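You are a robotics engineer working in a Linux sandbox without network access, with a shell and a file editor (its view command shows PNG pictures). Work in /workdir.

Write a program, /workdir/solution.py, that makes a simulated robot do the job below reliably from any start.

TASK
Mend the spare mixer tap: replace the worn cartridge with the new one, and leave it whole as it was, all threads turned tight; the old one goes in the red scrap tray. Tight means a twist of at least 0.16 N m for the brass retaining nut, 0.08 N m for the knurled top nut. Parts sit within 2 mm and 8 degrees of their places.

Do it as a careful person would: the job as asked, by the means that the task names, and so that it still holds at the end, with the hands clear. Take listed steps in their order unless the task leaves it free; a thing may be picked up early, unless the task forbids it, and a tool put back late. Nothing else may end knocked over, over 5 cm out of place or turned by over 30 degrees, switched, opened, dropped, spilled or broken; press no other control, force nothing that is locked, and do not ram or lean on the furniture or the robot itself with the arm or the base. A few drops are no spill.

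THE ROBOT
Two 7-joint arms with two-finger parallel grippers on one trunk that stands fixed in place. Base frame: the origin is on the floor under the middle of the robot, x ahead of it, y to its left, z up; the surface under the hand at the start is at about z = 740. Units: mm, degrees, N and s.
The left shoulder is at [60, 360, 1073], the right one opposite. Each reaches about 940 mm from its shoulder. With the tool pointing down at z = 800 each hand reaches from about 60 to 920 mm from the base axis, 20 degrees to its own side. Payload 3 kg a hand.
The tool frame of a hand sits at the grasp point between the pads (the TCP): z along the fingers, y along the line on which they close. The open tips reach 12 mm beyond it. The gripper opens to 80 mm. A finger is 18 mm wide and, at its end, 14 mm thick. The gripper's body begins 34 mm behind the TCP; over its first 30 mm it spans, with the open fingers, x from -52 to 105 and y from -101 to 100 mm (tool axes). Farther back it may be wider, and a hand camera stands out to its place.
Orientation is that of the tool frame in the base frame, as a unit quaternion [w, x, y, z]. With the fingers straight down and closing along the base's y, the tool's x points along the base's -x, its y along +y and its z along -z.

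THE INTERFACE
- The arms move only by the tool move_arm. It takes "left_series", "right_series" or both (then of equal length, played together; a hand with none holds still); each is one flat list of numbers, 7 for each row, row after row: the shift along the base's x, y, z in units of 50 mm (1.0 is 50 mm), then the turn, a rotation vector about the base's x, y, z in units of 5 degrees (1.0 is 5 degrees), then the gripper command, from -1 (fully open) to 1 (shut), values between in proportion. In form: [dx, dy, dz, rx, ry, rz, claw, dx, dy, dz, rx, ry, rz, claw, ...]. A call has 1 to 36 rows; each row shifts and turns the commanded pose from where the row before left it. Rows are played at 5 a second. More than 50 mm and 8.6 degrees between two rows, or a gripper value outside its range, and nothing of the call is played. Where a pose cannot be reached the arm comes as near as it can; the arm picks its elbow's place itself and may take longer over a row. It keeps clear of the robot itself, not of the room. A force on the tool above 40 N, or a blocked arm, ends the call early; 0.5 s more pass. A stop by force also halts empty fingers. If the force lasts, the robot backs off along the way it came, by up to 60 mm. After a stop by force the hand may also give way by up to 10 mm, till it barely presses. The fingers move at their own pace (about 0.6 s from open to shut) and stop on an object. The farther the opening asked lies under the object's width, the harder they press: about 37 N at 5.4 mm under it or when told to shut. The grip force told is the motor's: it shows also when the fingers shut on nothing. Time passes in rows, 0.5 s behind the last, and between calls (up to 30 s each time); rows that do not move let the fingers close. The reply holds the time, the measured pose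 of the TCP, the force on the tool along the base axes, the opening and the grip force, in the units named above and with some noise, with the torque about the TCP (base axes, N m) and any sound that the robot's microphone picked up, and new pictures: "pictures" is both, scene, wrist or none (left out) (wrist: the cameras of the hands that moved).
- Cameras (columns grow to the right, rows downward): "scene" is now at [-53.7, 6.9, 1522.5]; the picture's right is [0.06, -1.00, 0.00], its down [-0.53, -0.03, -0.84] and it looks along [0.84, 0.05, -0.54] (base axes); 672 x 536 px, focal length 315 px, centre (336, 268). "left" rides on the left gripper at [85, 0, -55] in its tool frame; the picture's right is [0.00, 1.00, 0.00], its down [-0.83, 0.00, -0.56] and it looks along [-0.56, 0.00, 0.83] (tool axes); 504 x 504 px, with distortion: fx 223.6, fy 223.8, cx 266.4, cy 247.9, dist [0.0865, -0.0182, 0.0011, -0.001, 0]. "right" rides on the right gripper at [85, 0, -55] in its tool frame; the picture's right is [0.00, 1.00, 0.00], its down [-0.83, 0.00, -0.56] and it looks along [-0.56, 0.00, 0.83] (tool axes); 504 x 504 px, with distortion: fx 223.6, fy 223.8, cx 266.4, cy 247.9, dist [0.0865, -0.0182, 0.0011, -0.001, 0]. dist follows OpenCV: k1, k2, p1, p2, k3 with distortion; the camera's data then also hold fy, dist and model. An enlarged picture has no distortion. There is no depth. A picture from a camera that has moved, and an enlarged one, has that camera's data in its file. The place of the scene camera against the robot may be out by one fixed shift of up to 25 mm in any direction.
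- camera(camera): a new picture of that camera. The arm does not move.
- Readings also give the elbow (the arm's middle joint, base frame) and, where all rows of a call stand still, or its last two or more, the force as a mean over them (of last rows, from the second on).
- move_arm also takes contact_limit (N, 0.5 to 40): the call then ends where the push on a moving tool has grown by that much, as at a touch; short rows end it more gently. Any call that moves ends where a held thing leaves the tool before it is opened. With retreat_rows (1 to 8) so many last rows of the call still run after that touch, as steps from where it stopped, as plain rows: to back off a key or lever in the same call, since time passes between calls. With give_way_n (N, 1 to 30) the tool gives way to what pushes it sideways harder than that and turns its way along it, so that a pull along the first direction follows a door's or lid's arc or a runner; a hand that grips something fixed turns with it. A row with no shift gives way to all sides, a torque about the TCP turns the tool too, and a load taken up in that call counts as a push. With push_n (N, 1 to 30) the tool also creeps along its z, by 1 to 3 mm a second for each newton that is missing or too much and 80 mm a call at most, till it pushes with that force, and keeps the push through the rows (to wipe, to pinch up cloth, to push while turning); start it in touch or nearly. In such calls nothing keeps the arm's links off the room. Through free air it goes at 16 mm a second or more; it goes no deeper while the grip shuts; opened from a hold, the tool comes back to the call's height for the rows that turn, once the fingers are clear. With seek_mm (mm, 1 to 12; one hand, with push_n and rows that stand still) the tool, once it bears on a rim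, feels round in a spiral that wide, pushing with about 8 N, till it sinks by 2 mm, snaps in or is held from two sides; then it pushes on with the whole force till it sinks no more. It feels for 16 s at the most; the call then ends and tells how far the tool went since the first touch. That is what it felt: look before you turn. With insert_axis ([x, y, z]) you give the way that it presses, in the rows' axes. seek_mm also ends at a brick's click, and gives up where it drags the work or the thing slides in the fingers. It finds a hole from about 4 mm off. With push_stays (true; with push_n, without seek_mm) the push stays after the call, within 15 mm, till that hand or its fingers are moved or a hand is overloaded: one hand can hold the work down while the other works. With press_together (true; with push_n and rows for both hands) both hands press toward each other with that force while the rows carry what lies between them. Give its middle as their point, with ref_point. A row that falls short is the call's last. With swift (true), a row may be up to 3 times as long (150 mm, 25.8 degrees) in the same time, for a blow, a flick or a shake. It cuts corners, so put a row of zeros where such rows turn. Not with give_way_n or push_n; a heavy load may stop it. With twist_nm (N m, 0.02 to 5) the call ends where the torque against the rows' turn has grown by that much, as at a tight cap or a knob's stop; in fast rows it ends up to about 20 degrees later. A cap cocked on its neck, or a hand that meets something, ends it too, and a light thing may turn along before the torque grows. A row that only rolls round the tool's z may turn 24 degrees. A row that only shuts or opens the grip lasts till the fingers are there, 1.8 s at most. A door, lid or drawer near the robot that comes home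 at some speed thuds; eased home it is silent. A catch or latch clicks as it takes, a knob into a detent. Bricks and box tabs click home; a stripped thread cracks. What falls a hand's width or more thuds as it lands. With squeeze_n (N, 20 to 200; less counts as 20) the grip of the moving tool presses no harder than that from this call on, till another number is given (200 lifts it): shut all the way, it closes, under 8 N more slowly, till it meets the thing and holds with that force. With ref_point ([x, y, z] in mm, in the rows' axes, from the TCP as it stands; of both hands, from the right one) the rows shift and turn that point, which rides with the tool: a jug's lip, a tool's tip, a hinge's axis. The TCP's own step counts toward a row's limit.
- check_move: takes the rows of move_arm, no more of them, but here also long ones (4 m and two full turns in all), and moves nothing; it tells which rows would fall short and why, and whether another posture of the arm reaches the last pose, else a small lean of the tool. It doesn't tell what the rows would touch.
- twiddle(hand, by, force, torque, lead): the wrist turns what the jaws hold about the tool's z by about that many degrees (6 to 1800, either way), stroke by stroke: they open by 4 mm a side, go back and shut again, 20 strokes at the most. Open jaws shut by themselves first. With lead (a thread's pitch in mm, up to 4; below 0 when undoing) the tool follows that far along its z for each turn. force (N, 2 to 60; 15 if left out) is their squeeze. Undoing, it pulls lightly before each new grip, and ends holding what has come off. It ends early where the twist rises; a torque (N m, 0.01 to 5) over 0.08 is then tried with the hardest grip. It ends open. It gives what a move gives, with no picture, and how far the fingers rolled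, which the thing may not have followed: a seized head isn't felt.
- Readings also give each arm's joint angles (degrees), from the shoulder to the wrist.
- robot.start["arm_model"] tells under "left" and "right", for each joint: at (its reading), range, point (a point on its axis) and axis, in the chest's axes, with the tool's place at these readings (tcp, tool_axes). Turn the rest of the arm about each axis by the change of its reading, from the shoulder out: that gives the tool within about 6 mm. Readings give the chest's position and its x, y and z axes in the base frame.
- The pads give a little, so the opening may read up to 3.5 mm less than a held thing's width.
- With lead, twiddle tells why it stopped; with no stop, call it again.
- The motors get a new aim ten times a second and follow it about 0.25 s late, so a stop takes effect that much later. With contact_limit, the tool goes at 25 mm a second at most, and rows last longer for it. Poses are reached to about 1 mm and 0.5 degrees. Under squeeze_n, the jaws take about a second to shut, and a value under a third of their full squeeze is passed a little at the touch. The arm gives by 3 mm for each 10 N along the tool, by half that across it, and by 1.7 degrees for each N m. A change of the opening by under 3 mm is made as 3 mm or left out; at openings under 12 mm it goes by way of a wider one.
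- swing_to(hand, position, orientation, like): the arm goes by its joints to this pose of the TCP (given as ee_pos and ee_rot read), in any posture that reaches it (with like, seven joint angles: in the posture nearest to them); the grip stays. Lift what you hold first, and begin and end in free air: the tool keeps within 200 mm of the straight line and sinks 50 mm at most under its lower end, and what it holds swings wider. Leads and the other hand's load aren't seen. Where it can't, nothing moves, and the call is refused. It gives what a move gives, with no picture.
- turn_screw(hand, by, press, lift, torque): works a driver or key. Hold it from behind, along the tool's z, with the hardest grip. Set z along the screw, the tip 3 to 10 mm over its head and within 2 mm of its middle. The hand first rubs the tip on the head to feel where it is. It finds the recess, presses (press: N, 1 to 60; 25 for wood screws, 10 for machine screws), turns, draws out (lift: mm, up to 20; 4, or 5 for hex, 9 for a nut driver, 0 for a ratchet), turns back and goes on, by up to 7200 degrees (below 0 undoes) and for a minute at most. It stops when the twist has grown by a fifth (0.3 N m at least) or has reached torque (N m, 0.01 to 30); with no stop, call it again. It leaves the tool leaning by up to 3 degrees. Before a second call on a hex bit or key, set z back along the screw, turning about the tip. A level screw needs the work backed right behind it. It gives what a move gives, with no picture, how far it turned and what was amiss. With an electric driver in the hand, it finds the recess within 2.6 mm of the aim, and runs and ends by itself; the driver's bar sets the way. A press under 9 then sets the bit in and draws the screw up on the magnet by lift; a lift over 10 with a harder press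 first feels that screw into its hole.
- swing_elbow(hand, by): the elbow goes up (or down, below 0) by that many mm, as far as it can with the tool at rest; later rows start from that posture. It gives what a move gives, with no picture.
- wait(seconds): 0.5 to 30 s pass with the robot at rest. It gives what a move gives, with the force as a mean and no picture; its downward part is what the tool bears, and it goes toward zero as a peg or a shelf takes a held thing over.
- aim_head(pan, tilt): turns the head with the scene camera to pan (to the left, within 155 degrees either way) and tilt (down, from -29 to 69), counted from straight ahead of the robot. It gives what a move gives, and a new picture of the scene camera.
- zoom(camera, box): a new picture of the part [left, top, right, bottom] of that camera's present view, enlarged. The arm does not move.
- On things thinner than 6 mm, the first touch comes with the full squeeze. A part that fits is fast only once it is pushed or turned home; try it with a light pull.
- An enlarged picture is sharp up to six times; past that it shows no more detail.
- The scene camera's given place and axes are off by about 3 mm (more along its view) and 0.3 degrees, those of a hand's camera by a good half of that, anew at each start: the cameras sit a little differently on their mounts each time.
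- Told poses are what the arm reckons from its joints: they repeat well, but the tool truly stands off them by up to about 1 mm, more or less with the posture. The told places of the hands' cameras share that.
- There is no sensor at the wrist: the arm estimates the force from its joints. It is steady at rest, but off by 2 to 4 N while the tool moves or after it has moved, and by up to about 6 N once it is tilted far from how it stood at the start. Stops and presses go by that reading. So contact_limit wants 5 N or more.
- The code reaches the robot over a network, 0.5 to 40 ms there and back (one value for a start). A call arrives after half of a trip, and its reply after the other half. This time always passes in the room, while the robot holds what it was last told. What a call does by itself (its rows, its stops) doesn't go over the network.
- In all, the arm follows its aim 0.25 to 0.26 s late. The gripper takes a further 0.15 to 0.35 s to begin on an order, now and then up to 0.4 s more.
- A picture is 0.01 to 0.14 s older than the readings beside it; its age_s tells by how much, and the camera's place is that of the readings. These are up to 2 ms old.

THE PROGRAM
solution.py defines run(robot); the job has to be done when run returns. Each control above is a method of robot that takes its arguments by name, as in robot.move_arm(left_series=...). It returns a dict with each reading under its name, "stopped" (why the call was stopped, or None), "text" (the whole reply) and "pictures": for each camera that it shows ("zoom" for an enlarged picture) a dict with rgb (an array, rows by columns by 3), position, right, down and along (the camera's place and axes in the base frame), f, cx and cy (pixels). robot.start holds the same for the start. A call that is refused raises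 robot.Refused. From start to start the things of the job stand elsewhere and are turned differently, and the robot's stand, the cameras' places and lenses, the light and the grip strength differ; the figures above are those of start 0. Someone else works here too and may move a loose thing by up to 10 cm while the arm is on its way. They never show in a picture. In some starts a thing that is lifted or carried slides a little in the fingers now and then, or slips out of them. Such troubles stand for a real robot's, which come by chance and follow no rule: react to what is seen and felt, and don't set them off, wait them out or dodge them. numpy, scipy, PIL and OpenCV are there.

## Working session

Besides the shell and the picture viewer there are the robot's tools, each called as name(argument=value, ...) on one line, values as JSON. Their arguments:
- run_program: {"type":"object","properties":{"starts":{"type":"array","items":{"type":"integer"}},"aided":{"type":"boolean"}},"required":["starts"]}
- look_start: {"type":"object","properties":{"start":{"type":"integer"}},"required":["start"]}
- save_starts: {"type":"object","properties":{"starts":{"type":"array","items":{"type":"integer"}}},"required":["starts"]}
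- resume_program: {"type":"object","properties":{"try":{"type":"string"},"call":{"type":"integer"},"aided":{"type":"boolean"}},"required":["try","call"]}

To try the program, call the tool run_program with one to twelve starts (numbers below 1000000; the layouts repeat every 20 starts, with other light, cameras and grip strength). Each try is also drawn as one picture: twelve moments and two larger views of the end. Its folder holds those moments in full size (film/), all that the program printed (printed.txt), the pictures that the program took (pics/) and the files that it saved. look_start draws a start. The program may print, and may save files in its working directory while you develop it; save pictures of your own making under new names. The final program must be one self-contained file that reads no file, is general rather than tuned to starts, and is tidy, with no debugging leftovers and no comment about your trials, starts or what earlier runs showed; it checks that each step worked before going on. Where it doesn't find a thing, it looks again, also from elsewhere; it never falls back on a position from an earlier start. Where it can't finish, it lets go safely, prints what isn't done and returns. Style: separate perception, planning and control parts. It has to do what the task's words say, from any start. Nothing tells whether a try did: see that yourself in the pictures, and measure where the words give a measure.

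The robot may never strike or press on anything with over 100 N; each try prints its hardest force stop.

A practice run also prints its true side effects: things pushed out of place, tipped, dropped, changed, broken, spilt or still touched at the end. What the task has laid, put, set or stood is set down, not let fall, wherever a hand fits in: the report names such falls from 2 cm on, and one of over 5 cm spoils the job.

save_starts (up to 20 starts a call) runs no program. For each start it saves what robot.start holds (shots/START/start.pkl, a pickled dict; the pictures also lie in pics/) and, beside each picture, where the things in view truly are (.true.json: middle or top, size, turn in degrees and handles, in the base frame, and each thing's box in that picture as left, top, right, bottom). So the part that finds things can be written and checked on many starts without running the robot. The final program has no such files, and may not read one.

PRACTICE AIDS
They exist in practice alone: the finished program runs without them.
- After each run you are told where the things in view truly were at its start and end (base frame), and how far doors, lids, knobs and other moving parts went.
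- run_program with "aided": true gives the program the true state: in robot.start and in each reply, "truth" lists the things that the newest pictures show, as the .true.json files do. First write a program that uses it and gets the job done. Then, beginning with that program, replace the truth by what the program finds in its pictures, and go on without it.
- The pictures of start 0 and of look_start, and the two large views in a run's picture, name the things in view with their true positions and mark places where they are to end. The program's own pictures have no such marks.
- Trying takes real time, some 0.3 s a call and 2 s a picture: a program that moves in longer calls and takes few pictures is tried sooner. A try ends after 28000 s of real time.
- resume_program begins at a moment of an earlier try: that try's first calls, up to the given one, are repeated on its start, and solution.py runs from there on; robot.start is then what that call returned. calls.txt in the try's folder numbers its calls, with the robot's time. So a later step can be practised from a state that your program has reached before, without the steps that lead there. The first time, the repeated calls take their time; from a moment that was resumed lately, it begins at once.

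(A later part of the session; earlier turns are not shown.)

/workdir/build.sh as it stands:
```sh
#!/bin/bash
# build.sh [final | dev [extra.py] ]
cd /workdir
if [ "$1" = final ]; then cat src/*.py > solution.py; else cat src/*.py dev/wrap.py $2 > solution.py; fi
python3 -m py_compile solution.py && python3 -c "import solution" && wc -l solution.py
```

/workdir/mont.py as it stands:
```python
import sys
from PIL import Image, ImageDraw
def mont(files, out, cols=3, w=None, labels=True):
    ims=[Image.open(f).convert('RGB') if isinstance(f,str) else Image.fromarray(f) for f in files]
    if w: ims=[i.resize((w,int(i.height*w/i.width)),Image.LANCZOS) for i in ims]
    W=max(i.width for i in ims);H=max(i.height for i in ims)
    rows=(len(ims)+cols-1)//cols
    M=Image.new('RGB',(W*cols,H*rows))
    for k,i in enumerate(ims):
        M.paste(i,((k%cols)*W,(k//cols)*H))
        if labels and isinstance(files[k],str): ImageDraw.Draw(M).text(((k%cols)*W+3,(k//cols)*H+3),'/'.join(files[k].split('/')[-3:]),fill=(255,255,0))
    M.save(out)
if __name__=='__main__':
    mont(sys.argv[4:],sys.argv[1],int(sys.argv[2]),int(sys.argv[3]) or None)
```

```bash
cd /workdir && cat src/80_job.py
```

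```text
# ======================================================================== the job

TRIES = 14
LOOK_OPENING = 66.0


class Job:
    def __init__(self, robot):
        self.robot, self.bench = robot, Bench()
        self.arms = [Arm(robot, side) for side in ("left", "right")]        # the one that works on the tap comes first
        self.eyes = {arm: Eye(robot, arm) for arm in self.arms}
        self.lookouts = []                  # arms and poses, each with its picture of the table as it was at first
        self.misses = Counter()             # part -> how often in a row it could not be picked up

    def other(self, arm):
        return self.arms[arm is self.arms[0]]

    def rest(self, arm):
        pose = rest_pose(arm)
        if norm(arm.aim.p - pose.p) > 20:
            with suppress(OutOfReach):
                arm.go(*plan_route(self.bench, arm, pose))
        if arm.contorted:
            arm.swing(pose)

    def get_ready(self, arm):
        """Have the other arm out of the way, and this one in a posture that leaves its joints room."""
        self.rest(self.other(arm))
        if arm.contorted:
            self.rest(arm)

    def travel(self, arm, goal):
        self.get_ready(arm)
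        arm.go(*plan_route(self.bench, arm, goal), opening=None if arm.load else LOOK_OPENING)

    def can_travel(self, arm, goal, then):
        self.get_ready(arm)
        return arm.reaches([*plan_route(self.bench, arm, goal), then])

    # ---------------------------------------------------------------- looking

    def survey(self):
        """Calibrate the cameras, and find the tap, the new cartridge and the scrap tray."""
        bench, uncalibrated = self.bench, set(self.arms)
        for poses in zip(*map(survey_poses, self.arms)):
            views = {}
            for arm, pose in zip(self.arms, poses):
                arm.go(pose)
                if arm in uncalibrated and self.eyes[arm].calibrate():
                    uncalibrated.remove(arm)
                views[arm] = self.eyes[arm].look(pose.at_height(bench.table).p + 60 * X, 330)
            bench.overviews += views.values()
            bench.tap = bench.tap or spot_tap(views.values(), bench.fitted, bench.table)
            for arm, view in views.items():
                bench.tray = bench.tray or spot_tray(self.eyes[arm], view, bench.table)
                bench.holder = bench.holder or spot_spare(self.eyes[arm], view, bench.table)
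            if bench.tap and bench.tray and bench.holder and not uncalibrated:
                bench.loose[NEW] = bench.holder
                self.arms.sort(key=lambda arm: level_distance(arm.shoulder, bench.tap.p))
                return
        raise Trouble("the tap, the new cartridge or the scrap tray is not to be seen")

    def look_out(self, arm, pose):
        self.travel(arm, pose)
        return self.eyes[arm].look(pose(70 * Z), 600)

    def note_table(self):
        """Take pictures of the table while nothing has been moved yet."""
        self.lookouts = [(arm, pose, self.look_out(arm, pose))
                         for arm in self.arms[::-1] for pose in lookout_poses(self.bench, arm)]
        self.bench.overviews += [view for *_, view in self.lookouts]

    def find_tap(self):
        """Hover over the tap and measure where it stands. Sightings that agree are averaged."""
        arm, bench = self.arms[0], self.bench
        for aside in (0, 0, 30, -30):
            self.travel(arm, within_reach(arm, bench.tap @ fingers_down([0, aside, OVER_TAP])))
            seen = measure_stand(self.eyes[arm], bench.fitted, bench.tap)
            if seen:
                change = twist_between(bench.tap, seen)
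                bench.tap = moved(bench.tap, change / 4) if norm(change) < 2.2 else seen
                if norm(change) < 15:
                    return
        raise Trouble("the tap is not to be seen")

    def inspect(self, part):
        """Measure the topmost part on the tap; gives its pose, or None if it is not there."""
        self.find_tap()
        bench, view = self.bench, self.eyes[self.arms[0]].look(self.bench.tap(150 * Z), 40)
        bench.tap = measure_neck(view, bench.fitted, bench.tap)
        pose = measure_fitted(view, part, bench.fitted, bench.tap)
        if pose:
            bench.forget(part)
            bench.fitted[part] = bench.tap.inverse() @ pose
        return pose

    def measure(self, arm, part, just_found=False):
        """Measure a loose part from where the hand is."""
        known = self.bench.loose[part]
        pose = measure_loose(self.close_view(arm, known(part.middle), part.radius + 18, part), part, known)
        if not (pose or just_found):
            raise Lost(part, known.p, "is not where it was")
        self.bench.loose[part] = pose or known

    def close_view(self, arm, place, radius, part):
        """A picture in which to look for a part on the table, with allowance for what the other things hide."""
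        bench, view = self.bench, self.eyes[arm].look(place, radius)
        others = [(other.shape, pose) for other, pose in bench.loose.items() if other is not part]
        view.erase(TRAY_SHAPE, bench.tray)
        for shape, pose in ((tap_shape(bench.fitted, True), bench.tap), *others):
            if level_distance(pose.p, place) < radius + 110:
                view.erase(shape, pose)
                view.blocker.join(shape, pose, edges=False)
        return view

    def find_tray(self, arm):
        bench, eye = self.bench, self.eyes[arm]
        for aside in (0, 60, -60):
            self.travel(arm, within_reach(arm, fingers_down(bench.tray.p + [-50, aside, OVER_TAP])))
            tray = spot_tray(eye, eye.look(bench.tray.p, 260), bench.table)
            if tray:
                bench.tray = tray
                return
        raise Trouble("the scrap tray is not to be seen")

    def examine(self, part, place):
        """The best fit of a part that may lie anyhow near a place."""
        bench, views = self.bench, []
        arm = min(self.arms, key=lambda arm: level_distance(arm.shoulder, place))
        for viewpoint in close_viewpoints(bench, place):
            self.travel(arm, within_reach(arm, viewpoint))
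            views.append(self.close_view(arm, place, 80, part))
        levels = [TRAY_FLOOR / 2, PLATE_TOP][:2 if level_distance(place, bench.tap.p) < 140 else 1]
        return fit_stray(views, part, place, np.add(bench.table, levels))

    def hunt(self, part):
        """Look for a lost part on the tap, and wherever the table no longer looks as it did at first."""
        bench, last, sightings, fit = self.bench, self.bench.lost[part], [], Fit(None, 0.0)
        if level_distance(last, bench.tap.p) < 60 and self.inspect(part):
            return
        for arm, pose, before in self.lookouts[::-1]:
            now = self.look_out(arm, pose)
            sightings += changes(before, now, bench.tap, bench.expected_changes() + self.eyes[arm].finger_corners())
        for place in places_to_search(bench, sightings, last):
            if fit.score < SURE:
                with suppress(OutOfReach):
                    fit = max(fit, self.examine(part, place), key=lambda found: found.score)
        if fit.score < FAINT:
            raise Trouble(f"the {part.name} is nowhere to be seen")
        bench.forget(part)
        bench.loose[part] = fit.pose
        bench.strays.add(part)

    def check_load(self, arm):
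        """Measure how the part sits in the fingers."""
        pose = self.eyes[arm].held_pose()
        arm.load_pose, arm.load_seen = pose or arm.load_pose, bool(pose)
        if not pose:
            arm.play([0.0])

    # ---------------------------------------------------------------- handling

    def take_off(self, part):
        arm, bench, pose = self.arms[0], self.bench, self.inspect(part)
        if not pose:
            raise Lost(part, bench.tap.p, "is not on the tap")
        rise, spin = bench.fitted[part].p[2] - part.seat, bench.tap.yaw - pose.yaw
        arm.grasp(grip_on(part, pose, spin - wrap(spin, part.period) if part.period else spin))
        if part.pitch:
            unscrew(arm, max(60, 360 * (part.turns - max(0, rise - 0.6) / part.pitch)), bench.table + OVER_TAP)
        elif not arm.draw_out(bench.table + OVER_TAP, 21):
            raise Trouble(f"the {part.name} does not come off")
        bench.forget(part)
        return arm

    def choose_grip(self, part, arms, pitch):
        """The best grip that an arm can get to. One that has failed twice makes way for the next."""
        for arm, grip in itertools.islice(plan_grips(self.bench, arms, part, pitch), (self.misses[part] - 1) // 2 % 3, 40):
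            if self.can_travel(arm, grip.standoff(20), grip.tool):
                return arm, grip
        raise Trouble(f"there is no room for a hand at the {part.name}")

    def pick_up(self, part, arms, pitch):
        bench, just_found = self.bench, part in self.bench.strays
        bench.strays.discard(part)
        self.misses[part] += 1
        arm, grip = self.choose_grip(part, arms, pitch)
        self.travel(arm, grip.standoff(20))
        self.measure(arm, part, just_found)
        arm, grip = self.choose_grip(part, [arm], pitch)
        if norm(rotvec(grip.tool.R @ arm.aim.R.T)) > 15:
            self.travel(arm, grip.standoff(20))
        arm.grasp(grip)
        if not arm.draw_out(arm.aim.p[2] + (22 if grip.tool.tilt > 160 else 6), 15):
            raise Trouble(f"the {part.name} is stuck")
        bench.forget(part)
        self.misses[part] = 0
        return arm

    def take(self, part, arm, pitch=0):
        """Take a part from where it is; gives the arm that holds it. That is this one if it can be,
        unless the part lies on its head and has to be handed over to it."""
        for holder in self.arms:
            if holder.load is part:
                return holder
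        if part in self.bench.fitted:
            return self.take_off(part)
        arms = [arm, self.other(arm)]
        return self.pick_up(part, arms[::-1] if self.bench.loose[part].tilt > 135 else arms, pitch)

    def choose_rest(self, arm, place):
        for tool in plan_rest(self.bench, arm, place):
            if self.can_travel(arm, tool.shifted(HOVER * Z), tool):
                return tool
        self.bench.taken.append(place)
        raise Trouble(f"the {arm.load.name} cannot be brought to its place")

    def set_down(self, arm, place):
        """Lower the load till it bears on its place, and let go. One that hangs askew swings level on the way."""
        part, bench = arm.load, self.bench
        self.travel(arm, self.choose_rest(arm, place).shifted(HOVER * Z))
        self.check_load(arm)
        goal = self.choose_rest(arm, place)
        if norm(rotvec(goal.R @ arm.aim.R.T)) > 8 or arm.aim.p[2] < goal.p[2] + 10:
            self.travel(arm, goal.shifted(HOVER * Z))
        if not arm.feel(goal.shifted(3 * Z), 10, 5):
            arm.feel(goal.at_height(place[2] + 4), 7, 1)
        elif arm.load_seen and arm.pose.p[2] > goal.p[2] + 8:
            bench.taken.append(place)
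            raise Trouble(f"something is in the way where the {part.name} is to stand")
        bench.loose[part] = squared(part, arm.pose @ arm.load_pose)
        arm.withdraw()

    def park(self, arm, *others):
        """Set the load down on the table, within reach of the other arms given, and be sure of how it lies."""
        part, leaning = arm.load, abs(grip_angles(arm.load_pose)[1]) > 20
        place = free_spot(self.bench, [arm, *others], 125 if leaning else 82)
        self.set_down(arm, place)
        if self.bench.loose[part].tilt > 5 or not arm.load_seen:
            self.bench.lose(part, place)
            self.hunt(part)

    def hand_over(self, giver):
        """Pass a part that was taken upside down to the other hand; gives the arm that holds it then."""
        part, taker = giver.load, self.other(giver)
        self.travel(giver, plan_handover(self.bench, giver)[0])
        self.check_load(giver)
        if not can_hand_over(giver):
            return giver
        offer, meeting = plan_handover(self.bench, giver)
        giver.go(offer)
        taker.go(meeting @ Pose(-150 * Z), meeting @ Pose(-45 * Z), opening=LOOK_OPENING)
        giver.settle()
        expected = giver.pose @ giver.load_pose
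        fit = fit_part(self.eyes[taker].look(expected(part.middle), part.radius + 18), part, expected, span=5)
        if fit.score < FAINT:
            raise Trouble(f"the {part.name} is not held out as it should be")
        taker.grasp(grip_on(part, fit.pose, (fit.pose.inverse() @ meeting).yaw))
        giver.free_place = giver.aim(-120 * Z)
        giver.withdraw()
        return taker

    def fetch(self, arm, part, pitch=0):
        """Get a part into this arm's hand, by way of the table if it lies wrong or out of that arm's reach."""
        for _ in range(5):
            holder = self.take(part, arm, pitch)
            if can_hand_over(holder):
                holder = self.hand_over(holder)
            will_do = part is WORN and abs(rest_pitch(part, grip_angles(holder.load_pose)[1]) - pitch) < 10
            if holder is arm and (will_do or (not pitch and has_working_grip(arm))):
                return
            self.park(holder, arm)
        raise Trouble(f"the {part.name} cannot be gripped as it has to be")

    # ---------------------------------------------------------------- steps

    def remove(self, part):
        bench, arm = self.bench, self.arms[0]
        if part not in bench.loose or (part in bench.strays and bench.is_in_the_way(part)):
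            self.park(self.take(part, arm), arm)

    def scrap(self, part):
        bench = self.bench
        arm, _, pitch = plan_scrapping(bench, self.arms)
        if part in bench.strays or not bench.in_tray(part):
            self.fetch(arm, part, pitch)
            self.find_tray(arm)
            self.set_down(arm, plan_scrapping(bench, [arm])[1])
        self.find_tray(arm)
        self.measure(arm, part)
        if not bench.in_tray(part):
            raise Trouble(f"the {part.name} is not in the scrap tray")

    def install(self, part):
        arm, bench = self.arms[0], self.bench
        self.fetch(arm, part)
        self.find_tap()
        self.check_load(arm)
        if not has_working_grip(arm):
            raise Trouble(f"the {part.name} has shifted in the fingers")
        seat, goal = plan_fitting(bench, arm)
        self.travel(arm, goal.at_height(arm.aim.p[2]))
        bench.fitted[part] = seat
        put_on(arm, goal)
        if part.pitch:
            screw_on(arm, bench.tap((part.seat + part.grip) * Z))
        arm.withdraw()
        if not self.inspect(part):
            raise Lost(part, bench.tap.p, "did not stay on the tap")
        askew = part.period >= 180 and abs(wrap(bench.fitted[part].yaw, part.period)) > 6.5
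        if bench.fitted[part].p[2] > part.seat + part.proud or askew:
            raise Trouble(f"the {part.name} is not home")

    def stand_clear(self):
        for arm in self.arms:
            self.rest(arm)

    # ---------------------------------------------------------------- recovery

    def free_hands(self, empty=True):
        """Bring both hands back to free air. What rests on something is let go; what does not is set down or kept."""
        bench = self.bench
        for arm in sorted(self.arms, key=lambda arm: arm.load is not None):
            if arm.load in bench.fitted and arm.draw_out(bench.table + OVER_TAP, 10):
                bench.forget(arm.load)
            if not arm.load or arm.load in (*bench.fitted, *bench.loose):
                arm.withdraw()
                continue
            self.check_load(arm)
            if empty:
                self.park(arm)

    def attempt(self, step, *arguments):
        """Do a step, recovering from what goes wrong; tells whether it worked."""
        for retry in range(TRIES):
            try:
                if retry:
                    self.free_hands(empty=retry % 3 == 0)
                    for part in list(self.bench.lost):
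                        self.hunt(part)
                step(*arguments)
                return True
            except (Trouble, self.robot.Refused) as trouble:
                print(f"Setback: {trouble}")
                if isinstance(trouble, Lost):
                    self.bench.lose(trouble.part, trouble.place)
        return False

    def give_up(self):
        for step in (self.free_hands, self.stand_clear):
            try:
                step()
            except (Trouble, self.robot.Refused) as trouble:
                print(f"While clearing the hands: {trouble}")

    def run(self):
        covers = (TOP_NUT, LEVER, DOME, BRASS_NUT)
        agenda = ([(self.remove, part) for part in covers] + [(self.scrap, WORN)]
                  + [(self.install, part) for part in (NEW, *covers[::-1])])
        if self.attempt(self.survey) and self.attempt(self.note_table):
            while agenda and self.attempt(*agenda[0]):
                del agenda[0]
            if agenda or not self.attempt(self.stand_clear):
                self.give_up()
        undone = ", ".join(f"{step.__name__} the {part.name}" for step, part in agenda)
        print(f"Not done: {undone}." if agenda else "The tap is mended, and the worn cartridge is in the scrap tray.")


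def run(robot):
    Job(robot).run()
```

```bash
cd /workdir && cat dev/wrap.py dev/pull.py dev/mock.py lg.sh last.sh; ls runs | tail -20
```

```text
# ---- development wrapper
import pickle, time, traceback, os
np.set_printoptions(precision=2, suppress=True, linewidth=200)
_LOG=None; _REPLAY=None; _HOOK=None
def L(*a):
    print(*a,file=_LOG); _LOG.flush()
def PS(p): return 'None' if p is None else f'{p.p} yaw {p.yaw:.1f} tilt {min(p.tilt,180-p.tilt):.1f}'
class _Robot:
    def __init__(s,r):
        s.r=r; s.Refused=r.Refused; s.n=0; s.tape=[]; s.old=[]; s.start=r.start
        if _REPLAY:
            d,n=_REPLAY; T=pickle.load(open(f'/workdir/runs/{d}/tape.pkl','rb')); s.start=T[0]; s.old=T[1:n+1]
        s.tape.append(s.start)
    def __getattr__(s,name):
        def f(**k):
            if s.old:
                nm,kk,r=s.old.pop(0); assert nm==name,(s.n,nm,name)
                if name=='zoom':
                    z=dict(r['pictures']['zoom']); z['rgb']=cv2.imdecode(z['rgb'],1); r=dict(r,pictures={'zoom':z})
            else: r=getattr(s.r,name)(**k)
            s.n+=1
            if name=='zoom':
                z=dict(r['pictures']['zoom']); z['rgb']=cv2.imencode('.png',np.asarray(z['rgb'],np.uint8))[1]; s.tape.append((name,k,dict(r,pictures={'zoom':z})))
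                View.count=s.n; View.truth=r.get('truth')
                return r
            s.tape.append((name,k,r))
            if name in('check_move','camera'):
                if 'every row' not in r['text']: L(' ',s.n,name,r['text'][:200])
                return r
            sides=[x for x in('left','right') if x+'_series' in k or k.get('hand')==x] or s.sides; s.sides=sides
            for h in sides:
                q=Pose(r[h+'_ee_pos'],Rotation.from_quat(np.roll(r[h+'_ee_rot'],-1)).as_matrix())
                extra=[l[:110] for l in r['text'].split('\n') if not l.startswith(('left_','right_','clock','chest','head pan','left joints','right joints','stops so'))]
                L(f'  {s.n} {name[:4]} {h[0]} n{len(k.get(h+"_series",[]))//7}',{a:b for a,b in k.items() if 'series' not in a and a!='seconds'} or '','t',r['clock'],PS(q),'q7',r[h+'_joint angles'][-1],'F',r[h+'_ft_force'],'Tz',r[h+'_torque'][2],'w',r[h+'_width'],'g',r[h+'_grip_force'],extra or '')
            return r
        return f
_vi=View.__init__
def _init(s,*a):
    _vi(s,*a); s.n=View.count
View.__init__=_init
_k=[0]
def _draw(view,shape,pose,text):
    im=view.rgb.copy(); p,t=view.outline(shape,pose)
    if len(p):
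        P=pose(p); uv=view.project(P); d,w=view.nearest_edges(uv,view.normals(P,t@pose.R.T),2)
        for (u,v),ww in zip(uv,w): cv2.circle(im,(int(round(u)),int(round(v))),1,(0,255,0) if ww>.3 else (255,0,0),-1)
    cv2.putText(im,text,(4,498),0,.5,(0,255,255),1); _k[0]+=1
    cv2.imwrite(f'o{view.n:03d}_{_k[0]:03d}.jpg',im[...,::-1])
_search=search
def search(views,shape,guesses,*a,**k):
    import sys
    t=time.process_time(); f=_search(views,shape,guesses,*a,**k); who=sys._getframe(1).f_code.co_name+'<'+sys._getframe(2).f_code.co_name
    L(f'    #{views[0].n} {who} score {f.score:.2f}',PS(f.pose),f'({len(guesses)} guesses {time.process_time()-t:.1f}s)')
    _draw(views[0],shape,f.pose,f'{who} {f.score:.2f}'); return f
def _trace(cls,name):
    fn=getattr(cls,name)
    def g(s,*a,**k):
        tag=name+' '+' '.join(getattr(x,'name',getattr(x,'side',getattr(x,'__name__',''))) for x in a)
        if name not in('check_load','find_tap','inspect','measure','fetch','park','choose_grip','choose_rest','take','examine'): L('>',tag)
        if _HOOK: _HOOK(s,name,a)
        try: r=fn(s,*a,**k)
        except Trouble as e: 
            if not hasattr(e,'told'): e.told=1; L('!',tag,e)
            raise
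        if name=='check_load': L('   = held',a[0].load.name,a[0].load_pose.p,rotvec(turn(Y,180)@a[0].load_pose.R))
        if name=='inspect' and a[0] in s.bench.fitted: L('   = seat',a[0].name,PS(s.bench.fitted[a[0]]),'tap',PS(s.bench.tap))
        if name=='choose_grip': L('   = grip',r[0].side,PS(r[1].tool),'spin, lean',np.round(grip_angles(r[1].tool.inverse()@r[1].target)),'open',r[1].opening)
        if name=='examine': L('   = examined',a[1],round(r.score,2),PS(r.pose),round(r.pose.tilt))
        return r
    g.__name__=name; setattr(cls,name,g)
for _n,_f in list(vars(Job).items()):
    if callable(_f) and _n not in('__init__','travel','run','other','attempt','rest','get_ready','can_travel','close_view','look_out'): _trace(Job,_n)
_put=put_on
def put_on(arm,goal):
    try: _put(arm,goal)
    finally: L('   = put',arm.pose.p-goal.p)
_run=run
def run(robot):
    global _LOG
    _LOG=open('log.txt','w'); r=_Robot(robot)
    try: _run(r)
    except Exception: e=traceback.format_exc(); L(e); print(e[-300:])
    finally: pickle.dump(r.tape,open('tape.pkl','wb'))
_draw_out=Arm.draw_out
def _stepwise(s,height,limit):
    if limit==21 and s.load in (DOME,WORN):
        F=[]; s.settle(); F.append(s.reading('ft_force')[2])
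        for i in range(20):
            s.play([s.aim.shifted(1.0*Z)]); F.append(s.reading('ft_force')[2])
            if 'pop' in s.reply['text'] or F[-1]<-24 or (i>5 and F[-1]>min(F[:-3])): break
        print('pull',s.load.name,min(F),F[0],len(F))
    return _draw_out(s,height,limit)
Arm.draw_out=_stepwise
_unscrew=unscrew
def unscrew(arm,degrees,height):
    if arm.load is BRASS_NUT:
        T=[arm.reading('torque')[2]]
        for i in range(8): arm.roll(1.0); T.append(arm.reading('torque')[2])
        arm.roll(52); arm.regrip(-60); print('break',T)
    return _unscrew(arm,degrees,height)
"""crude offline stand-in for the robot: python3 dev/mock.py [slip: part nth-carry tilt dx dy heading]"""
import sys,os,glob,pickle,copy
os.makedirs('/workdir/tmp/mock',exist_ok=True); os.chdir('/workdir/tmp/mock'); os.system('rm -f *.jpg')
for f in sorted(glob.glob('/workdir/src/*.py'))+['/workdir/dev/wrap.py']: exec(compile(open(f).read(),f,'exec'))
class Mock:
    class Refused(Exception): pass
    def __init__(s,tap=(734,178,734.5,6.7),slip=None):
        s.start=pickle.load(open('/workdir/shots/1/start.pkl','rb')); s.slip=slip; s.carries=0; s.t=0
        s.tap=upright(tap[:3],tap[3]); s.tray=s.tap@upright([0,-295,0],90); s.hand={}; s.w={}; s.held={}; s.q7={}; s.mount={}
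        for h in('left','right'):
            s.hand[h]=Pose(s.start[h+'_ee_pos'],Rotation.from_quat(np.roll(s.start[h+'_ee_rot'],-1)).as_matrix()); s.w[h]=80; s.held[h]=None; s.q7[h]=s.start[h+'_joint angles'][-1]
            l=s.start['pictures'][h]; s.mount[h]=s.hand[h].inverse()@Pose(l['position'],np.array([l[a] for a in('right','down','along')]).T)
        s.P={p:s.tap@Pose(p.seat*Z) for p in(WORN,BRASS_NUT,DOME,LEVER,TOP_NUT)}; s.P[NEW]=s.tap@upright([0,265,5],4); s.ang={BRASS_NUT:0,TOP_NUT:0}
    def reply(s,stopped=None,**k):
        r=dict(stopped=stopped,text=stopped or '',clock=round(s.t,1),**k)
        for h,p in s.hand.items():
            r.update({h+'_ee_pos':list(p.p),h+'_ee_rot':list(np.roll(Rotation.from_matrix(p.R).as_quat(),1)),h+'_width':round(s.w[h],1),h+'_joint angles':[0]*6+[round(s.q7[h],1)],h+'_ft_force':0,h+'_torque':[0,0,0],h+'_grip_force':38})
        return r
    def check_move(s,**k): return dict(text='every row is in reach')
    def swing_to(s,hand,position,orientation,like): s.hand[hand]=fingers_down(position); s.q7[hand]=0; return s.reply()
    def wait(s,seconds): s.t+=1; return s.reply()
    def twiddle(s,hand,by,**k):
        d=min(by,s.ang[TOP_NUT]); s.ang[TOP_NUT]-=d; s.held[hand]=None; s.w[hand]=36; s.P[TOP_NUT]=s.P[TOP_NUT].at_height(s.floor(TOP_NUT,s.P[TOP_NUT]))
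        return s.reply('twist asked' if d<by else None,**{'fingers rolled':d})
    def ontap(s,q): return level_distance(q.p,s.tap.p)<3
    def floor(s,p,q):
        if s.ontap(q): return s.tap.p[2]+p.seat+s.ang.get(p,0)/360*p.pitch
        return s.tap.p[2]+(4 if level_distance(q.p,s.tray.p)<60 else 23.5 if (abs(s.tap.inverse()(q.p))[:2]<PLATE).all() else 0)
    def drop(s,p,q): s.P[p]=q.shifted((s.floor(p,q)-q(p.shape.points)[:,2].min())*Z)
    def move_arm(s,contact_limit=None,twist_nm=None,squeeze_n=None,**k):
        (key,rows),=k.items(); h=key.split('_')[0]; rows=np.reshape(rows,(-1,7)); assert 1<=len(rows)<=36; s.t+=.6
        sh=np.array([60,360 if h=='left' else -360,1073])
        for r in rows:
            a=s.hand[h]; d,w=r[:3]*50,r[3:6]*5; assert norm(d)<=50.01 and (norm(w)<8.61 or norm(np.cross(w,a.R[:,2]))<.3 and norm(w)<24.01 and norm(d)<1),(d,w)
            b=moved(a,np.r_[d,w]); s.t+=.2; az=lambda p:np.degrees(np.arctan2(*(p.p-sh)[1::-1]))
            q7=s.q7[h]-.93*w@a.R[:,2]-(az(b)-az(a))
            if norm(b(WRIST)-sh)>810 or (b.tilt>170 and not -209<q7<125): r=s.reply(); r['text']=f'out of reach {q7:.0f}'; return r
            if b.tilt>178 and abs(b.yaw)<12 and abs(q7)<100 and norm(w)<8.6: q7=b.yaw-az(b)
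            if s.held[h]:
                p,rel=s.held[h]; q=b@rel; low=q(p.shape.points)[:,2].min()-s.floor(p,q)
                if p.pitch and s.ontap(q) and (low<1.5 or s.ang[p]<360*p.turns):
                    n=min(360*p.turns,s.ang[p]+w[2])
                    if n<0 and p.period: assert twist_nm; return s.reply('torque asked')
                    if low>3 and n<360*p.turns: assert contact_limit; return s.reply('force asked')
                    s.ang[p]=max(n,0)
                    if abs(w[2])>1: q=q.at_height(s.floor(p,q)); s.held[h]=p,b.inverse()@q; low=0
                if low<-.6 and d[2]<0: return s.reply('force asked' if contact_limit else 'overload')
                s.P[p]=q
                if s.slip and p.name.startswith(s.slip[0]) and norm(d[:2])>10 and 100<level_distance(b.p,s.tap.p)<135 and s.carries>=0:
                    s.carries+=1
                    if s.carries>=s.slip[1]:
                        s.carries=-1; s.held[h]=None; s.w[h]=0; s.drop(p,Pose(s.tap([*s.slip[3:5],0]),turn(Z,s.slip[5])@turn(Y,s.slip[2]))); return s.reply('the held thing left the tool')
            s.hand[h]=b; s.q7[h]=q7; want=(1-r[6])*40
            assert b(hand_points(s.w[h]))[:,2].min()>s.tap.p[2]-1,'hand in table'
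            if s.held[h] and want>s.w[h]+1:
                p,_=s.held[h]; s.held[h]=None; q=s.P[p]
                if not any(x and x[0] is p for x in s.held.values()):
                    L('   ~ released',p.name,PS(q)); s.drop(p,upright(q.p,q.yaw) if q.tilt<40 else q)
            if not s.held[h]:
                was=s.w[h]; s.w[h]=want
                for p,q in sorted(s.P.items(),key=lambda x:x[0].width):
                    if norm(q(p.waist*Z)-b(6*Z))<9 and want<p.width<was: s.held[h]=p,b.inverse()@q; s.w[h]=p.width
        return s.reply()
    def zoom(s,camera,box):
        l=s.start['pictures'][camera]; cam=s.hand[camera]@s.mount[camera]; k=504/(box[2]-box[0])
        c=cv2.undistortPoints(np.array([[[(box[0]+box[2])/2,(box[1]+box[3])/2]]]),np.array([[l['f'],0,l['cx']],[0,l['f'],l['cy']],[0,0,1]]),np.array(l['dist'],float))[0,0]
        im=np.full((504,504,3),190,np.uint8); pic=dict(rgb=im,f=l['f']*k,cx=252-c[0]*l['f']*k,cy=252-c[1]*l['f']*k); v=View(pic,cam,Shape())
        for sh,q,col in((TRAY_SHAPE,s.tray,(200,30,30)),(NEW.shape,s.P[NEW],(60,90,230))):
            if cam.inverse()(q(sh.points))[:,2].min()>10: cv2.fillConvexPoly(im,cv2.convexHull(v.project(q(sh.points)).astype(np.int32)),col)
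        world=Shape().join(tap_shape({},True),s.tap).join(gripper_shape(s.w[camera]),s.hand[camera])
        for p,q in s.P.items(): world.join(p.shape,q)
        for sh,q in((world,Pose()),(TRAY_SHAPE,s.tray),(pads_shape(s.w[camera]),s.hand[camera])):
            P,T=v.outline(sh,q); e=1.6 if sh is TRAY_SHAPE else 1 if sh is world else .3
            for a,b in zip(v.project(q(P-T*e)),v.project(q(P+T*e))): cv2.line(im,tuple((a*16).astype(int)),tuple((b*16).astype(int)),(0,0,0),1,cv2.LINE_AA,4)
        return dict(pictures=dict(zoom=pic))
def _tensor(s):
    if s._tensor is None:
        g=cv2.GaussianBlur(s.rgb.max(2).clip(0,190).astype(np.float32),(0,0),1.2); xx,yy,xy=(cv2.Sobel(g,5,*o) for o in((2,0),(0,2),(1,1)))
        m=np.hypot(xx-yy,2*xy)+1e-6; s._tensor=np.dstack([(190-g)/35,(xx-yy)/m,2*xy/m]).astype(np.float32)
    return s._tensor
View.count=0; View.tensor=property(_tensor); turned_to_marks=lambda v,p:p
if __name__=='__main__':
    a=sys.argv[1:]; m=Mock(slip=(a[0],*map(float,a[1:])) if a else None,**({'tap':eval(os.environ['TAP'])} if 'TAP' in os.environ else {})); run(m)
    print(m.t,m.ang.values()); [print(p.name,PS(m.tap.inverse()@q)) for p,q in m.P.items()]
#!/bin/bash
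# lg.sh run from to : compact log between call numbers
awk -v a=${2:-0} -v b=${3:-9999} '/^  [0-9]+ /{n=$1} /^Traceback/{exit} n>=a&&n<=b' /workdir/runs/$1/log.txt | grep -v ' wait ' | sed -E "s/stopped in row ([0-9]+) \([a-z]+ hand\): the force on the tool changed.{0,60}/STOPF \1/; s/stopped in row ([0-9]+) \([a-z]+ hand\): the torque grew.{0,70}/STOPT \1/; s/contact_limit/cl/; s/[{}']//g; s/ +/ /g; s/ move / /; s/\([0-9]+ guesses 0\.[0-9]s\)//; s/\[ /[/g" | cut -c1-${W:-230}
#!/bin/bash
# usage: last.sh [cols] : prints the last run's log and makes a montage
cd /workdir; date; d=$(ls -d runs/* | tail -1); echo $d; cut -c1-${W:-200} $d/printed.txt | grep -v '^zoom'
python3 mont.py tmp/m.png ${1:-4} ${2:-0} $(ls $d/pics/*.png | grep -v 000_ )
tail -1 $d/calls.txt
023_start1
024_start1
025_start1
026_start0
026_start1
026_start2
026_start3
026_start4
026_start5
026_start6
026_start7
026_start8
026_start9
027_start1
028_start1
029_start1
030_start1
031_start0
031_start2
mock
```

```bash
cd /workdir && ./build.sh dev dev/pull.py
```

```text
1894 solution.py
```

run_program(starts=[4,5,9,21,23,26,27,28,40,42], aided=true)

```text
start 4: the program ran to its end; ended at 594 s after 339 calls; force stops 0; side effects: none; picture: runs/032_start4/film.png
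truly, at the start (base frame, mm): spare mixer tap middle [812.0, 121.0, 794.0], turned -95.0 degrees; new cartridge middle [844.0, 381.0, 776.0], turned -92.0 degrees; tap lever middle [791.0, 123.0, 887.0], turned -95.0 degrees; dome cover middle [823.0, 120.0, 867.0], turned -95.0 degrees; knurled top nut middle [823.0, 120.0, 898.0], turned -95.0 degrees; red scrap tray top [811.0, -179.0, 734.0], turned -113.0 degrees; scrap tray middle [811.0, -179.0, 742.0], turned -113.0 degrees
truly, at the end (base frame, mm): spare mixer tap middle [812.0, 121.0, 794.0], turned -95.0 degrees; new cartridge middle [823.0, 120.0, 857.0], turned -96.0 degrees; tap lever middle [791.0, 123.0, 887.0], turned -97.0 degrees; dome cover middle [823.0, 120.0, 867.0], turned -85.0 degrees; knurled top nut middle [823.0, 120.0, 898.0], turned -102.0 degrees; worn cartridge middle [810.0, -179.0, 775.0], turned -96.0 degrees; red scrap tray top [811.0, -179.0, 734.0], turned -113.0 degrees
pull dome cover -11.8 2.3 8
break [-0.08, -0.52, -0.5, -0.36, -0.42, -0.38, -0.4, -0.42, -0.4]
pull worn cartridge -13.7 1.7 11
The tap is mended, and the worn cartridge is in the scrap tray.

start 5: the program ran to its end; ended at 594 s after 334 calls; force stops 0; side effects: none; picture: runs/032_start5/film.png
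truly, at the start (base frame, mm): spare mixer tap middle [804.0, 114.0, 812.0], turned -92.0 degrees; new cartridge middle [819.0, 380.0, 794.0], turned -89.0 degrees; tap lever middle [783.0, 115.0, 905.0], turned -92.0 degrees; dome cover middle [815.0, 114.0, 885.0], turned -92.0 degrees; knurled top nut middle [815.0, 114.0, 916.0], turned -92.0 degrees; red scrap tray top [829.0, -186.0, 752.0], turned -83.0 degrees
truly, at the end (base frame, mm): spare mixer tap middle [804.0, 114.0, 812.0], turned -92.0 degrees; new cartridge middle [816.0, 114.0, 875.0], turned -89.0 degrees; tap lever middle [783.0, 115.0, 906.0], turned -92.0 degrees; dome cover middle [815.0, 114.0, 885.0], turned -91.0 degrees; knurled top nut middle [815.0, 114.0, 916.0], turned -78.0 degrees; worn cartridge middle [819.0, -211.0, 793.0], turned -92.0 degrees; red scrap tray top [829.0, -186.0, 752.0], turned -83.0 degrees
pull dome cover -13.2 0.9 8
break [-0.05, -0.31, -0.27, -0.25, -0.25, -0.32, -0.37, -0.4, -0.36]
pull worn cartridge -7.3 0.3 10
The tap is mended, and the worn cartridge is in the scrap tray.

start 9: the program ran to its end; ended at 608 s after 357 calls; force stops 0; side effects: none; picture: runs/032_start9/film.png
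truly, at the start (base frame, mm): spare mixer tap middle [691.0, 305.0, 799.0], turned -85.0 degrees; new cartridge middle [682.0, 577.0, 781.0], turned -76.0 degrees; tap lever middle [670.0, 303.0, 892.0], turned -85.0 degrees; dome cover middle [703.0, 305.0, 872.0], turned -85.0 degrees; knurled top nut middle [703.0, 305.0, 902.0], turned -85.0 degrees; red scrap tray top [749.0, 7.0, 739.0], turned -92.0 degrees; spares tray middle [682.0, 577.0, 744.0], turned -76.0 degrees
truly, at the end (base frame, mm): spare mixer tap middle [691.0, 306.0, 799.0], turned -88.0 degrees; new cartridge middle [703.0, 306.0, 862.0], turned -88.0 degrees; tap lever middle [670.0, 306.0, 892.0], turned -89.0 degrees; dome cover middle [702.0, 306.0, 872.0], turned -83.0 degrees; knurled top nut middle [702.0, 306.0, 902.0], turned -81.0 degrees; worn cartridge middle [748.0, 10.0, 780.0], turned -85.0 degrees; red scrap tray top [749.0, 7.0, 739.0], turned -92.0 degrees
Setback: the lever slipped out of the fingers
pull dome cover -13.1 1.3 7
break [0.3, 0.01, -0.02, -0.03, -0.07, -0.05, -0.07, -0.03, -0.1]
pull worn cartridge -13.1 0.0 10
The tap is mended, and the worn cartridge is in the scrap tray.

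start 21: the program ran to its end; ended at 599 s after 346 calls; force stops 0; side effects: none; picture: runs/032_start21/film.png
truly, at the start (base frame, mm): spare mixer tap middle [723.0, 177.0, 810.0], turned -83.0 degrees; new cartridge middle [703.0, 431.0, 792.0], turned -87.0 degrees; tap lever middle [702.0, 174.0, 903.0], turned -83.0 degrees; dome cover middle [734.0, 178.0, 883.0], turned -83.0 degrees; knurled top nut middle [734.0, 178.0, 914.0], turned -83.0 degrees; red scrap tray top [751.0, -114.0, 750.0], turned -81.0 degrees
truly, at the end (base frame, mm): spare mixer tap middle [723.0, 177.0, 810.0], turned -83.0 degrees; new cartridge middle [734.0, 178.0, 873.0], turned -83.0 degrees; tap lever middle [701.0, 175.0, 903.0], turned -85.0 degrees; dome cover middle [734.0, 178.0, 883.0], turned -84.0 degrees; knurled top nut middle [734.0, 178.0, 914.0], turned 164.0 degrees; worn cartridge middle [750.0, -114.0, 791.0], turned -83.0 degrees; red scrap tray top [751.0, -114.0, 750.0], turned -81.0 degrees; spares tray middle [703.0, 432.0, 755.0], turned -87.0 degrees
pull dome cover -11.0 0.5 7
break [0.12, -0.2, -0.19, -0.31, -0.21, -0.21, -0.3, -0.23, -0.18]
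pull worn cartridge -11.2 0.9 11
Setback: the top nut does not go on
The tap is mended, and the worn cartridge is in the scrap tray.

start 23: the program ran to its end; ended at 576 s after 334 calls; force stops 0; side effects: none; picture: runs/032_start23/film.png
truly, at the start (base frame, mm): spare mixer tap middle [734.0, 190.0, 813.0], turned -91.0 degrees; new cartridge middle [747.0, 453.0, 795.0], turned -90.0 degrees; tap lever middle [713.0, 190.0, 906.0], turned -91.0 degrees; dome cover middle [745.0, 189.0, 886.0], turned -91.0 degrees; knurled top nut middle [745.0, 189.0, 917.0], turned -91.0 degrees; red scrap tray top [750.0, -121.0, 753.0], turned -72.0 degrees; spares tray middle [747.0, 453.0, 758.0], turned -90.0 degrees
truly, at the end (base frame, mm): spare mixer tap middle [734.0, 189.0, 813.0], turned -91.0 degrees; new cartridge middle [746.0, 189.0, 876.0], turned -91.0 degrees; tap lever middle [713.0, 190.0, 906.0], turned -92.0 degrees; dome cover middle [745.0, 189.0, 886.0], turned -92.0 degrees; knurled top nut middle [745.0, 189.0, 917.0], turned -91.0 degrees; worn cartridge middle [749.0, -121.0, 794.0], turned -91.0 degrees; red scrap tray top [750.0, -121.0, 753.0], turned -72.0 degrees
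pull dome cover -17.3 0.1 8
break [0.15, -0.14, -0.07, -0.13, -0.15, -0.1, -0.19, -0.17, -0.08]
pull worn cartridge -12.2 -0.7 10
The tap is mended, and the worn cartridge is in the scrap tray.

start 26: the program ran to its end; ended at 1117 s after 560 calls; force stops 0; side effects: none; picture: runs/032_start26/film.png
truly, at the start (base frame, mm): spare mixer tap middle [741.0, 75.0, 804.0], turned -90.0 degrees; new cartridge middle [754.0, 346.0, 786.0], turned -84.0 degrees; tap lever middle [720.0, 75.0, 897.0], turned -90.0 degrees; dome cover middle [753.0, 75.0, 877.0], turned -90.0 degrees; knurled top nut middle [753.0, 75.0, 908.0], turned -90.0 degrees; red scrap tray top [778.0, -212.0, 744.0], turned -95.0 degrees; spares tray middle [754.0, 346.0, 749.0], turned -84.0 degrees
truly, at the end (base frame, mm): spare mixer tap middle [742.0, 75.0, 804.0], turned -90.0 degrees; new cartridge middle [753.0, 75.0, 867.0], turned -94.0 degrees; tap lever middle [721.0, 77.0, 897.0], turned -94.0 degrees; dome cover middle [753.0, 75.0, 877.0], turned -83.0 degrees; knurled top nut middle [753.0, 75.0, 908.0], turned -91.0 degrees; worn cartridge middle [777.0, -212.0, 761.0], turned -91.0 degrees; red scrap tray top [778.0, -212.0, 744.0], turned -95.0 degrees
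pull dome cover -13.5 0.9 7
break [0.18, -0.06, -0.05, -0.07, -0.09, -0.2, -0.18, -0.17, -0.05]
pull worn cartridge -7.5 1.0 18
Setback: the worn cartridge slipped out of the fingers
Setback: the new cartridge does not go on
Setback: the new cartridge does not go on
Setback: the lever does not go on
Setback: the lever does not go on
Setback: the lever does not go on
Setback: the lever does not go on
Setback: the lever does not go on
Setback: the lever does not go on
The tap is mended, and the worn cartridge is in the scrap tray.

start 27: the program ran to its end; ended at 585 s after 347 calls; force stops 0; side effects: none; picture: runs/032_start27/film.png
truly, at the start (base frame, mm): spare mixer tap middle [673.0, 99.0, 805.0], turned -91.0 degrees; new cartridge middle [692.0, 387.0, 787.0], turned -87.0 degrees; tap lever middle [652.0, 100.0, 898.0], turned -91.0 degrees; dome cover middle [684.0, 99.0, 878.0], turned -91.0 degrees; knurled top nut middle [684.0, 99.0, 909.0], turned -91.0 degrees; red scrap tray top [699.0, -193.0, 745.0], turned -95.0 degrees; scrap tray middle [699.0, -193.0, 754.0], turned -95.0 degrees; spares tray middle [692.0, 387.0, 750.0], turned -87.0 degrees
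truly, at the end (base frame, mm): spare mixer tap middle [673.0, 99.0, 805.0], turned -91.0 degrees; new cartridge middle [684.0, 99.0, 868.0], turned -92.0 degrees; tap lever middle [652.0, 101.0, 899.0], turned -94.0 degrees; dome cover middle [684.0, 99.0, 878.0], turned -100.0 degrees; knurled top nut middle [684.0, 99.0, 909.0], turned -93.0 degrees; worn cartridge middle [697.0, -193.0, 786.0], turned -98.0 degrees; red scrap tray top [699.0, -193.0, 745.0], turned -95.0 degrees; spares tray middle [692.0, 387.0, 750.0], turned -87.0 degrees
pull dome cover -8.1 -1.0 7
break [0.12, -0.2, -0.2, -0.2, -0.18, -0.22, -0.22, -0.27, -0.27]
pull worn cartridge -15.3 -1.5 11
Setback: the top nut does not go on
The tap is mended, and the worn cartridge is in the scrap tray.

start 28: the program ran to its end; ended at 574 s after 331 calls; force stops 0; side effects: none; picture: runs/032_start28/film.png
truly, at the start (base frame, mm): spare mixer tap middle [687.0, 71.0, 794.0], turned -92.0 degrees; new cartridge middle [711.0, 341.0, 776.0], turned -88.0 degrees; tap lever middle [666.0, 72.0, 888.0], turned -92.0 degrees; dome cover middle [698.0, 70.0, 868.0], turned -92.0 degrees; knurled top nut middle [698.0, 70.0, 898.0], turned -92.0 degrees; red scrap tray top [703.0, -237.0, 734.0], turned -105.0 degrees; spares tray middle [711.0, 341.0, 739.0], turned -88.0 degrees; scrap tray middle [703.0, -237.0, 743.0], turned -105.0 degrees
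truly, at the end (base frame, mm): spare mixer tap middle [687.0, 71.0, 794.0], turned -92.0 degrees; new cartridge middle [698.0, 71.0, 858.0], turned -92.0 degrees; tap lever middle [666.0, 74.0, 888.0], turned -96.0 degrees; dome cover middle [698.0, 71.0, 868.0], turned -85.0 degrees; knurled top nut middle [698.0, 71.0, 898.0], turned -86.0 degrees; worn cartridge middle [702.0, -237.0, 776.0], turned -86.0 degrees; red scrap tray top [703.0, -237.0, 734.0], turned -105.0 degrees
pull dome cover -8.5 -0.1 5
break [0.12, -0.15, -0.1, -0.05, 0.03, 0.03, 0.07, 0.0, -0.06]
pull worn cartridge -7.4 1.4 10
The tap is mended, and the worn cartridge is in the scrap tray.

start 40: the program ran to its end; ended at 781 s after 388 calls; force stops 0; side effects: none; picture: runs/032_start40/film.png
truly, at the start (base frame, mm): spare mixer tap middle [813.0, 119.0, 796.0], turned -93.0 degrees; new cartridge middle [839.0, 378.0, 778.0], turned -93.0 degrees; tap lever middle [792.0, 120.0, 889.0], turned -93.0 degrees; dome cover middle [824.0, 118.0, 869.0], turned -93.0 degrees; knurled top nut middle [824.0, 118.0, 899.0], turned -93.0 degrees; red scrap tray top [823.0, -185.0, 736.0], turned -68.0 degrees
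truly, at the end (base frame, mm): spare mixer tap middle [814.0, 120.0, 796.0], turned -94.0 degrees; new cartridge middle [826.0, 119.0, 859.0], turned -93.0 degrees; tap lever middle [794.0, 121.0, 889.0], turned -94.0 degrees; dome cover middle [826.0, 119.0, 869.0], turned -93.0 degrees; knurled top nut middle [826.0, 119.0, 899.0], turned -82.0 degrees; worn cartridge middle [803.0, -165.0, 777.0], turned -93.0 degrees; red scrap tray top [823.0, -185.0, 736.0], turned -68.0 degrees
pull dome cover -2.9 3.8 6
break [-0.12, -0.43, -0.41, -0.37, -0.34, -0.37, -0.27, -0.24, -0.21]
pull worn cartridge -12.1 -0.3 8
Setback: the new cartridge slipped out of the fingers
The tap is mended, and the worn cartridge is in the scrap tray.

start 42: the program ran to its end; ended at 581 s after 338 calls; force stops 0; side effects: none; picture: runs/032_start42/film.png
truly, at the start (base frame, mm): spare mixer tap middle [799.0, 135.0, 810.0], turned -92.0 degrees; new cartridge middle [824.0, 402.0, 792.0], turned -81.0 degrees; tap lever middle [778.0, 136.0, 903.0], turned -92.0 degrees; dome cover middle [810.0, 135.0, 883.0], turned -92.0 degrees; knurled top nut middle [810.0, 135.0, 914.0], turned -92.0 degrees; red scrap tray top [806.0, -174.0, 750.0], turned -99.0 degrees
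truly, at the end (base frame, mm): spare mixer tap middle [799.0, 135.0, 810.0], turned -92.0 degrees; new cartridge middle [810.0, 135.0, 873.0], turned -92.0 degrees; tap lever middle [778.0, 138.0, 903.0], turned -95.0 degrees; dome cover middle [810.0, 135.0, 883.0], turned -81.0 degrees; knurled top nut middle [810.0, 135.0, 914.0], turned -95.0 degrees; worn cartridge middle [806.0, -171.0, 791.0], turned -92.0 degrees; red scrap tray top [806.0, -174.0, 750.0], turned -99.0 degrees
pull dome cover -9.7 1.6 7
break [-0.16, -0.43, -0.37, -0.36, -0.32, -0.4, -0.35, -0.42, -0.41]
pull worn cartridge -15.8 0.5 12
The tap is mended, and the worn cartridge is in the scrap tray.
```

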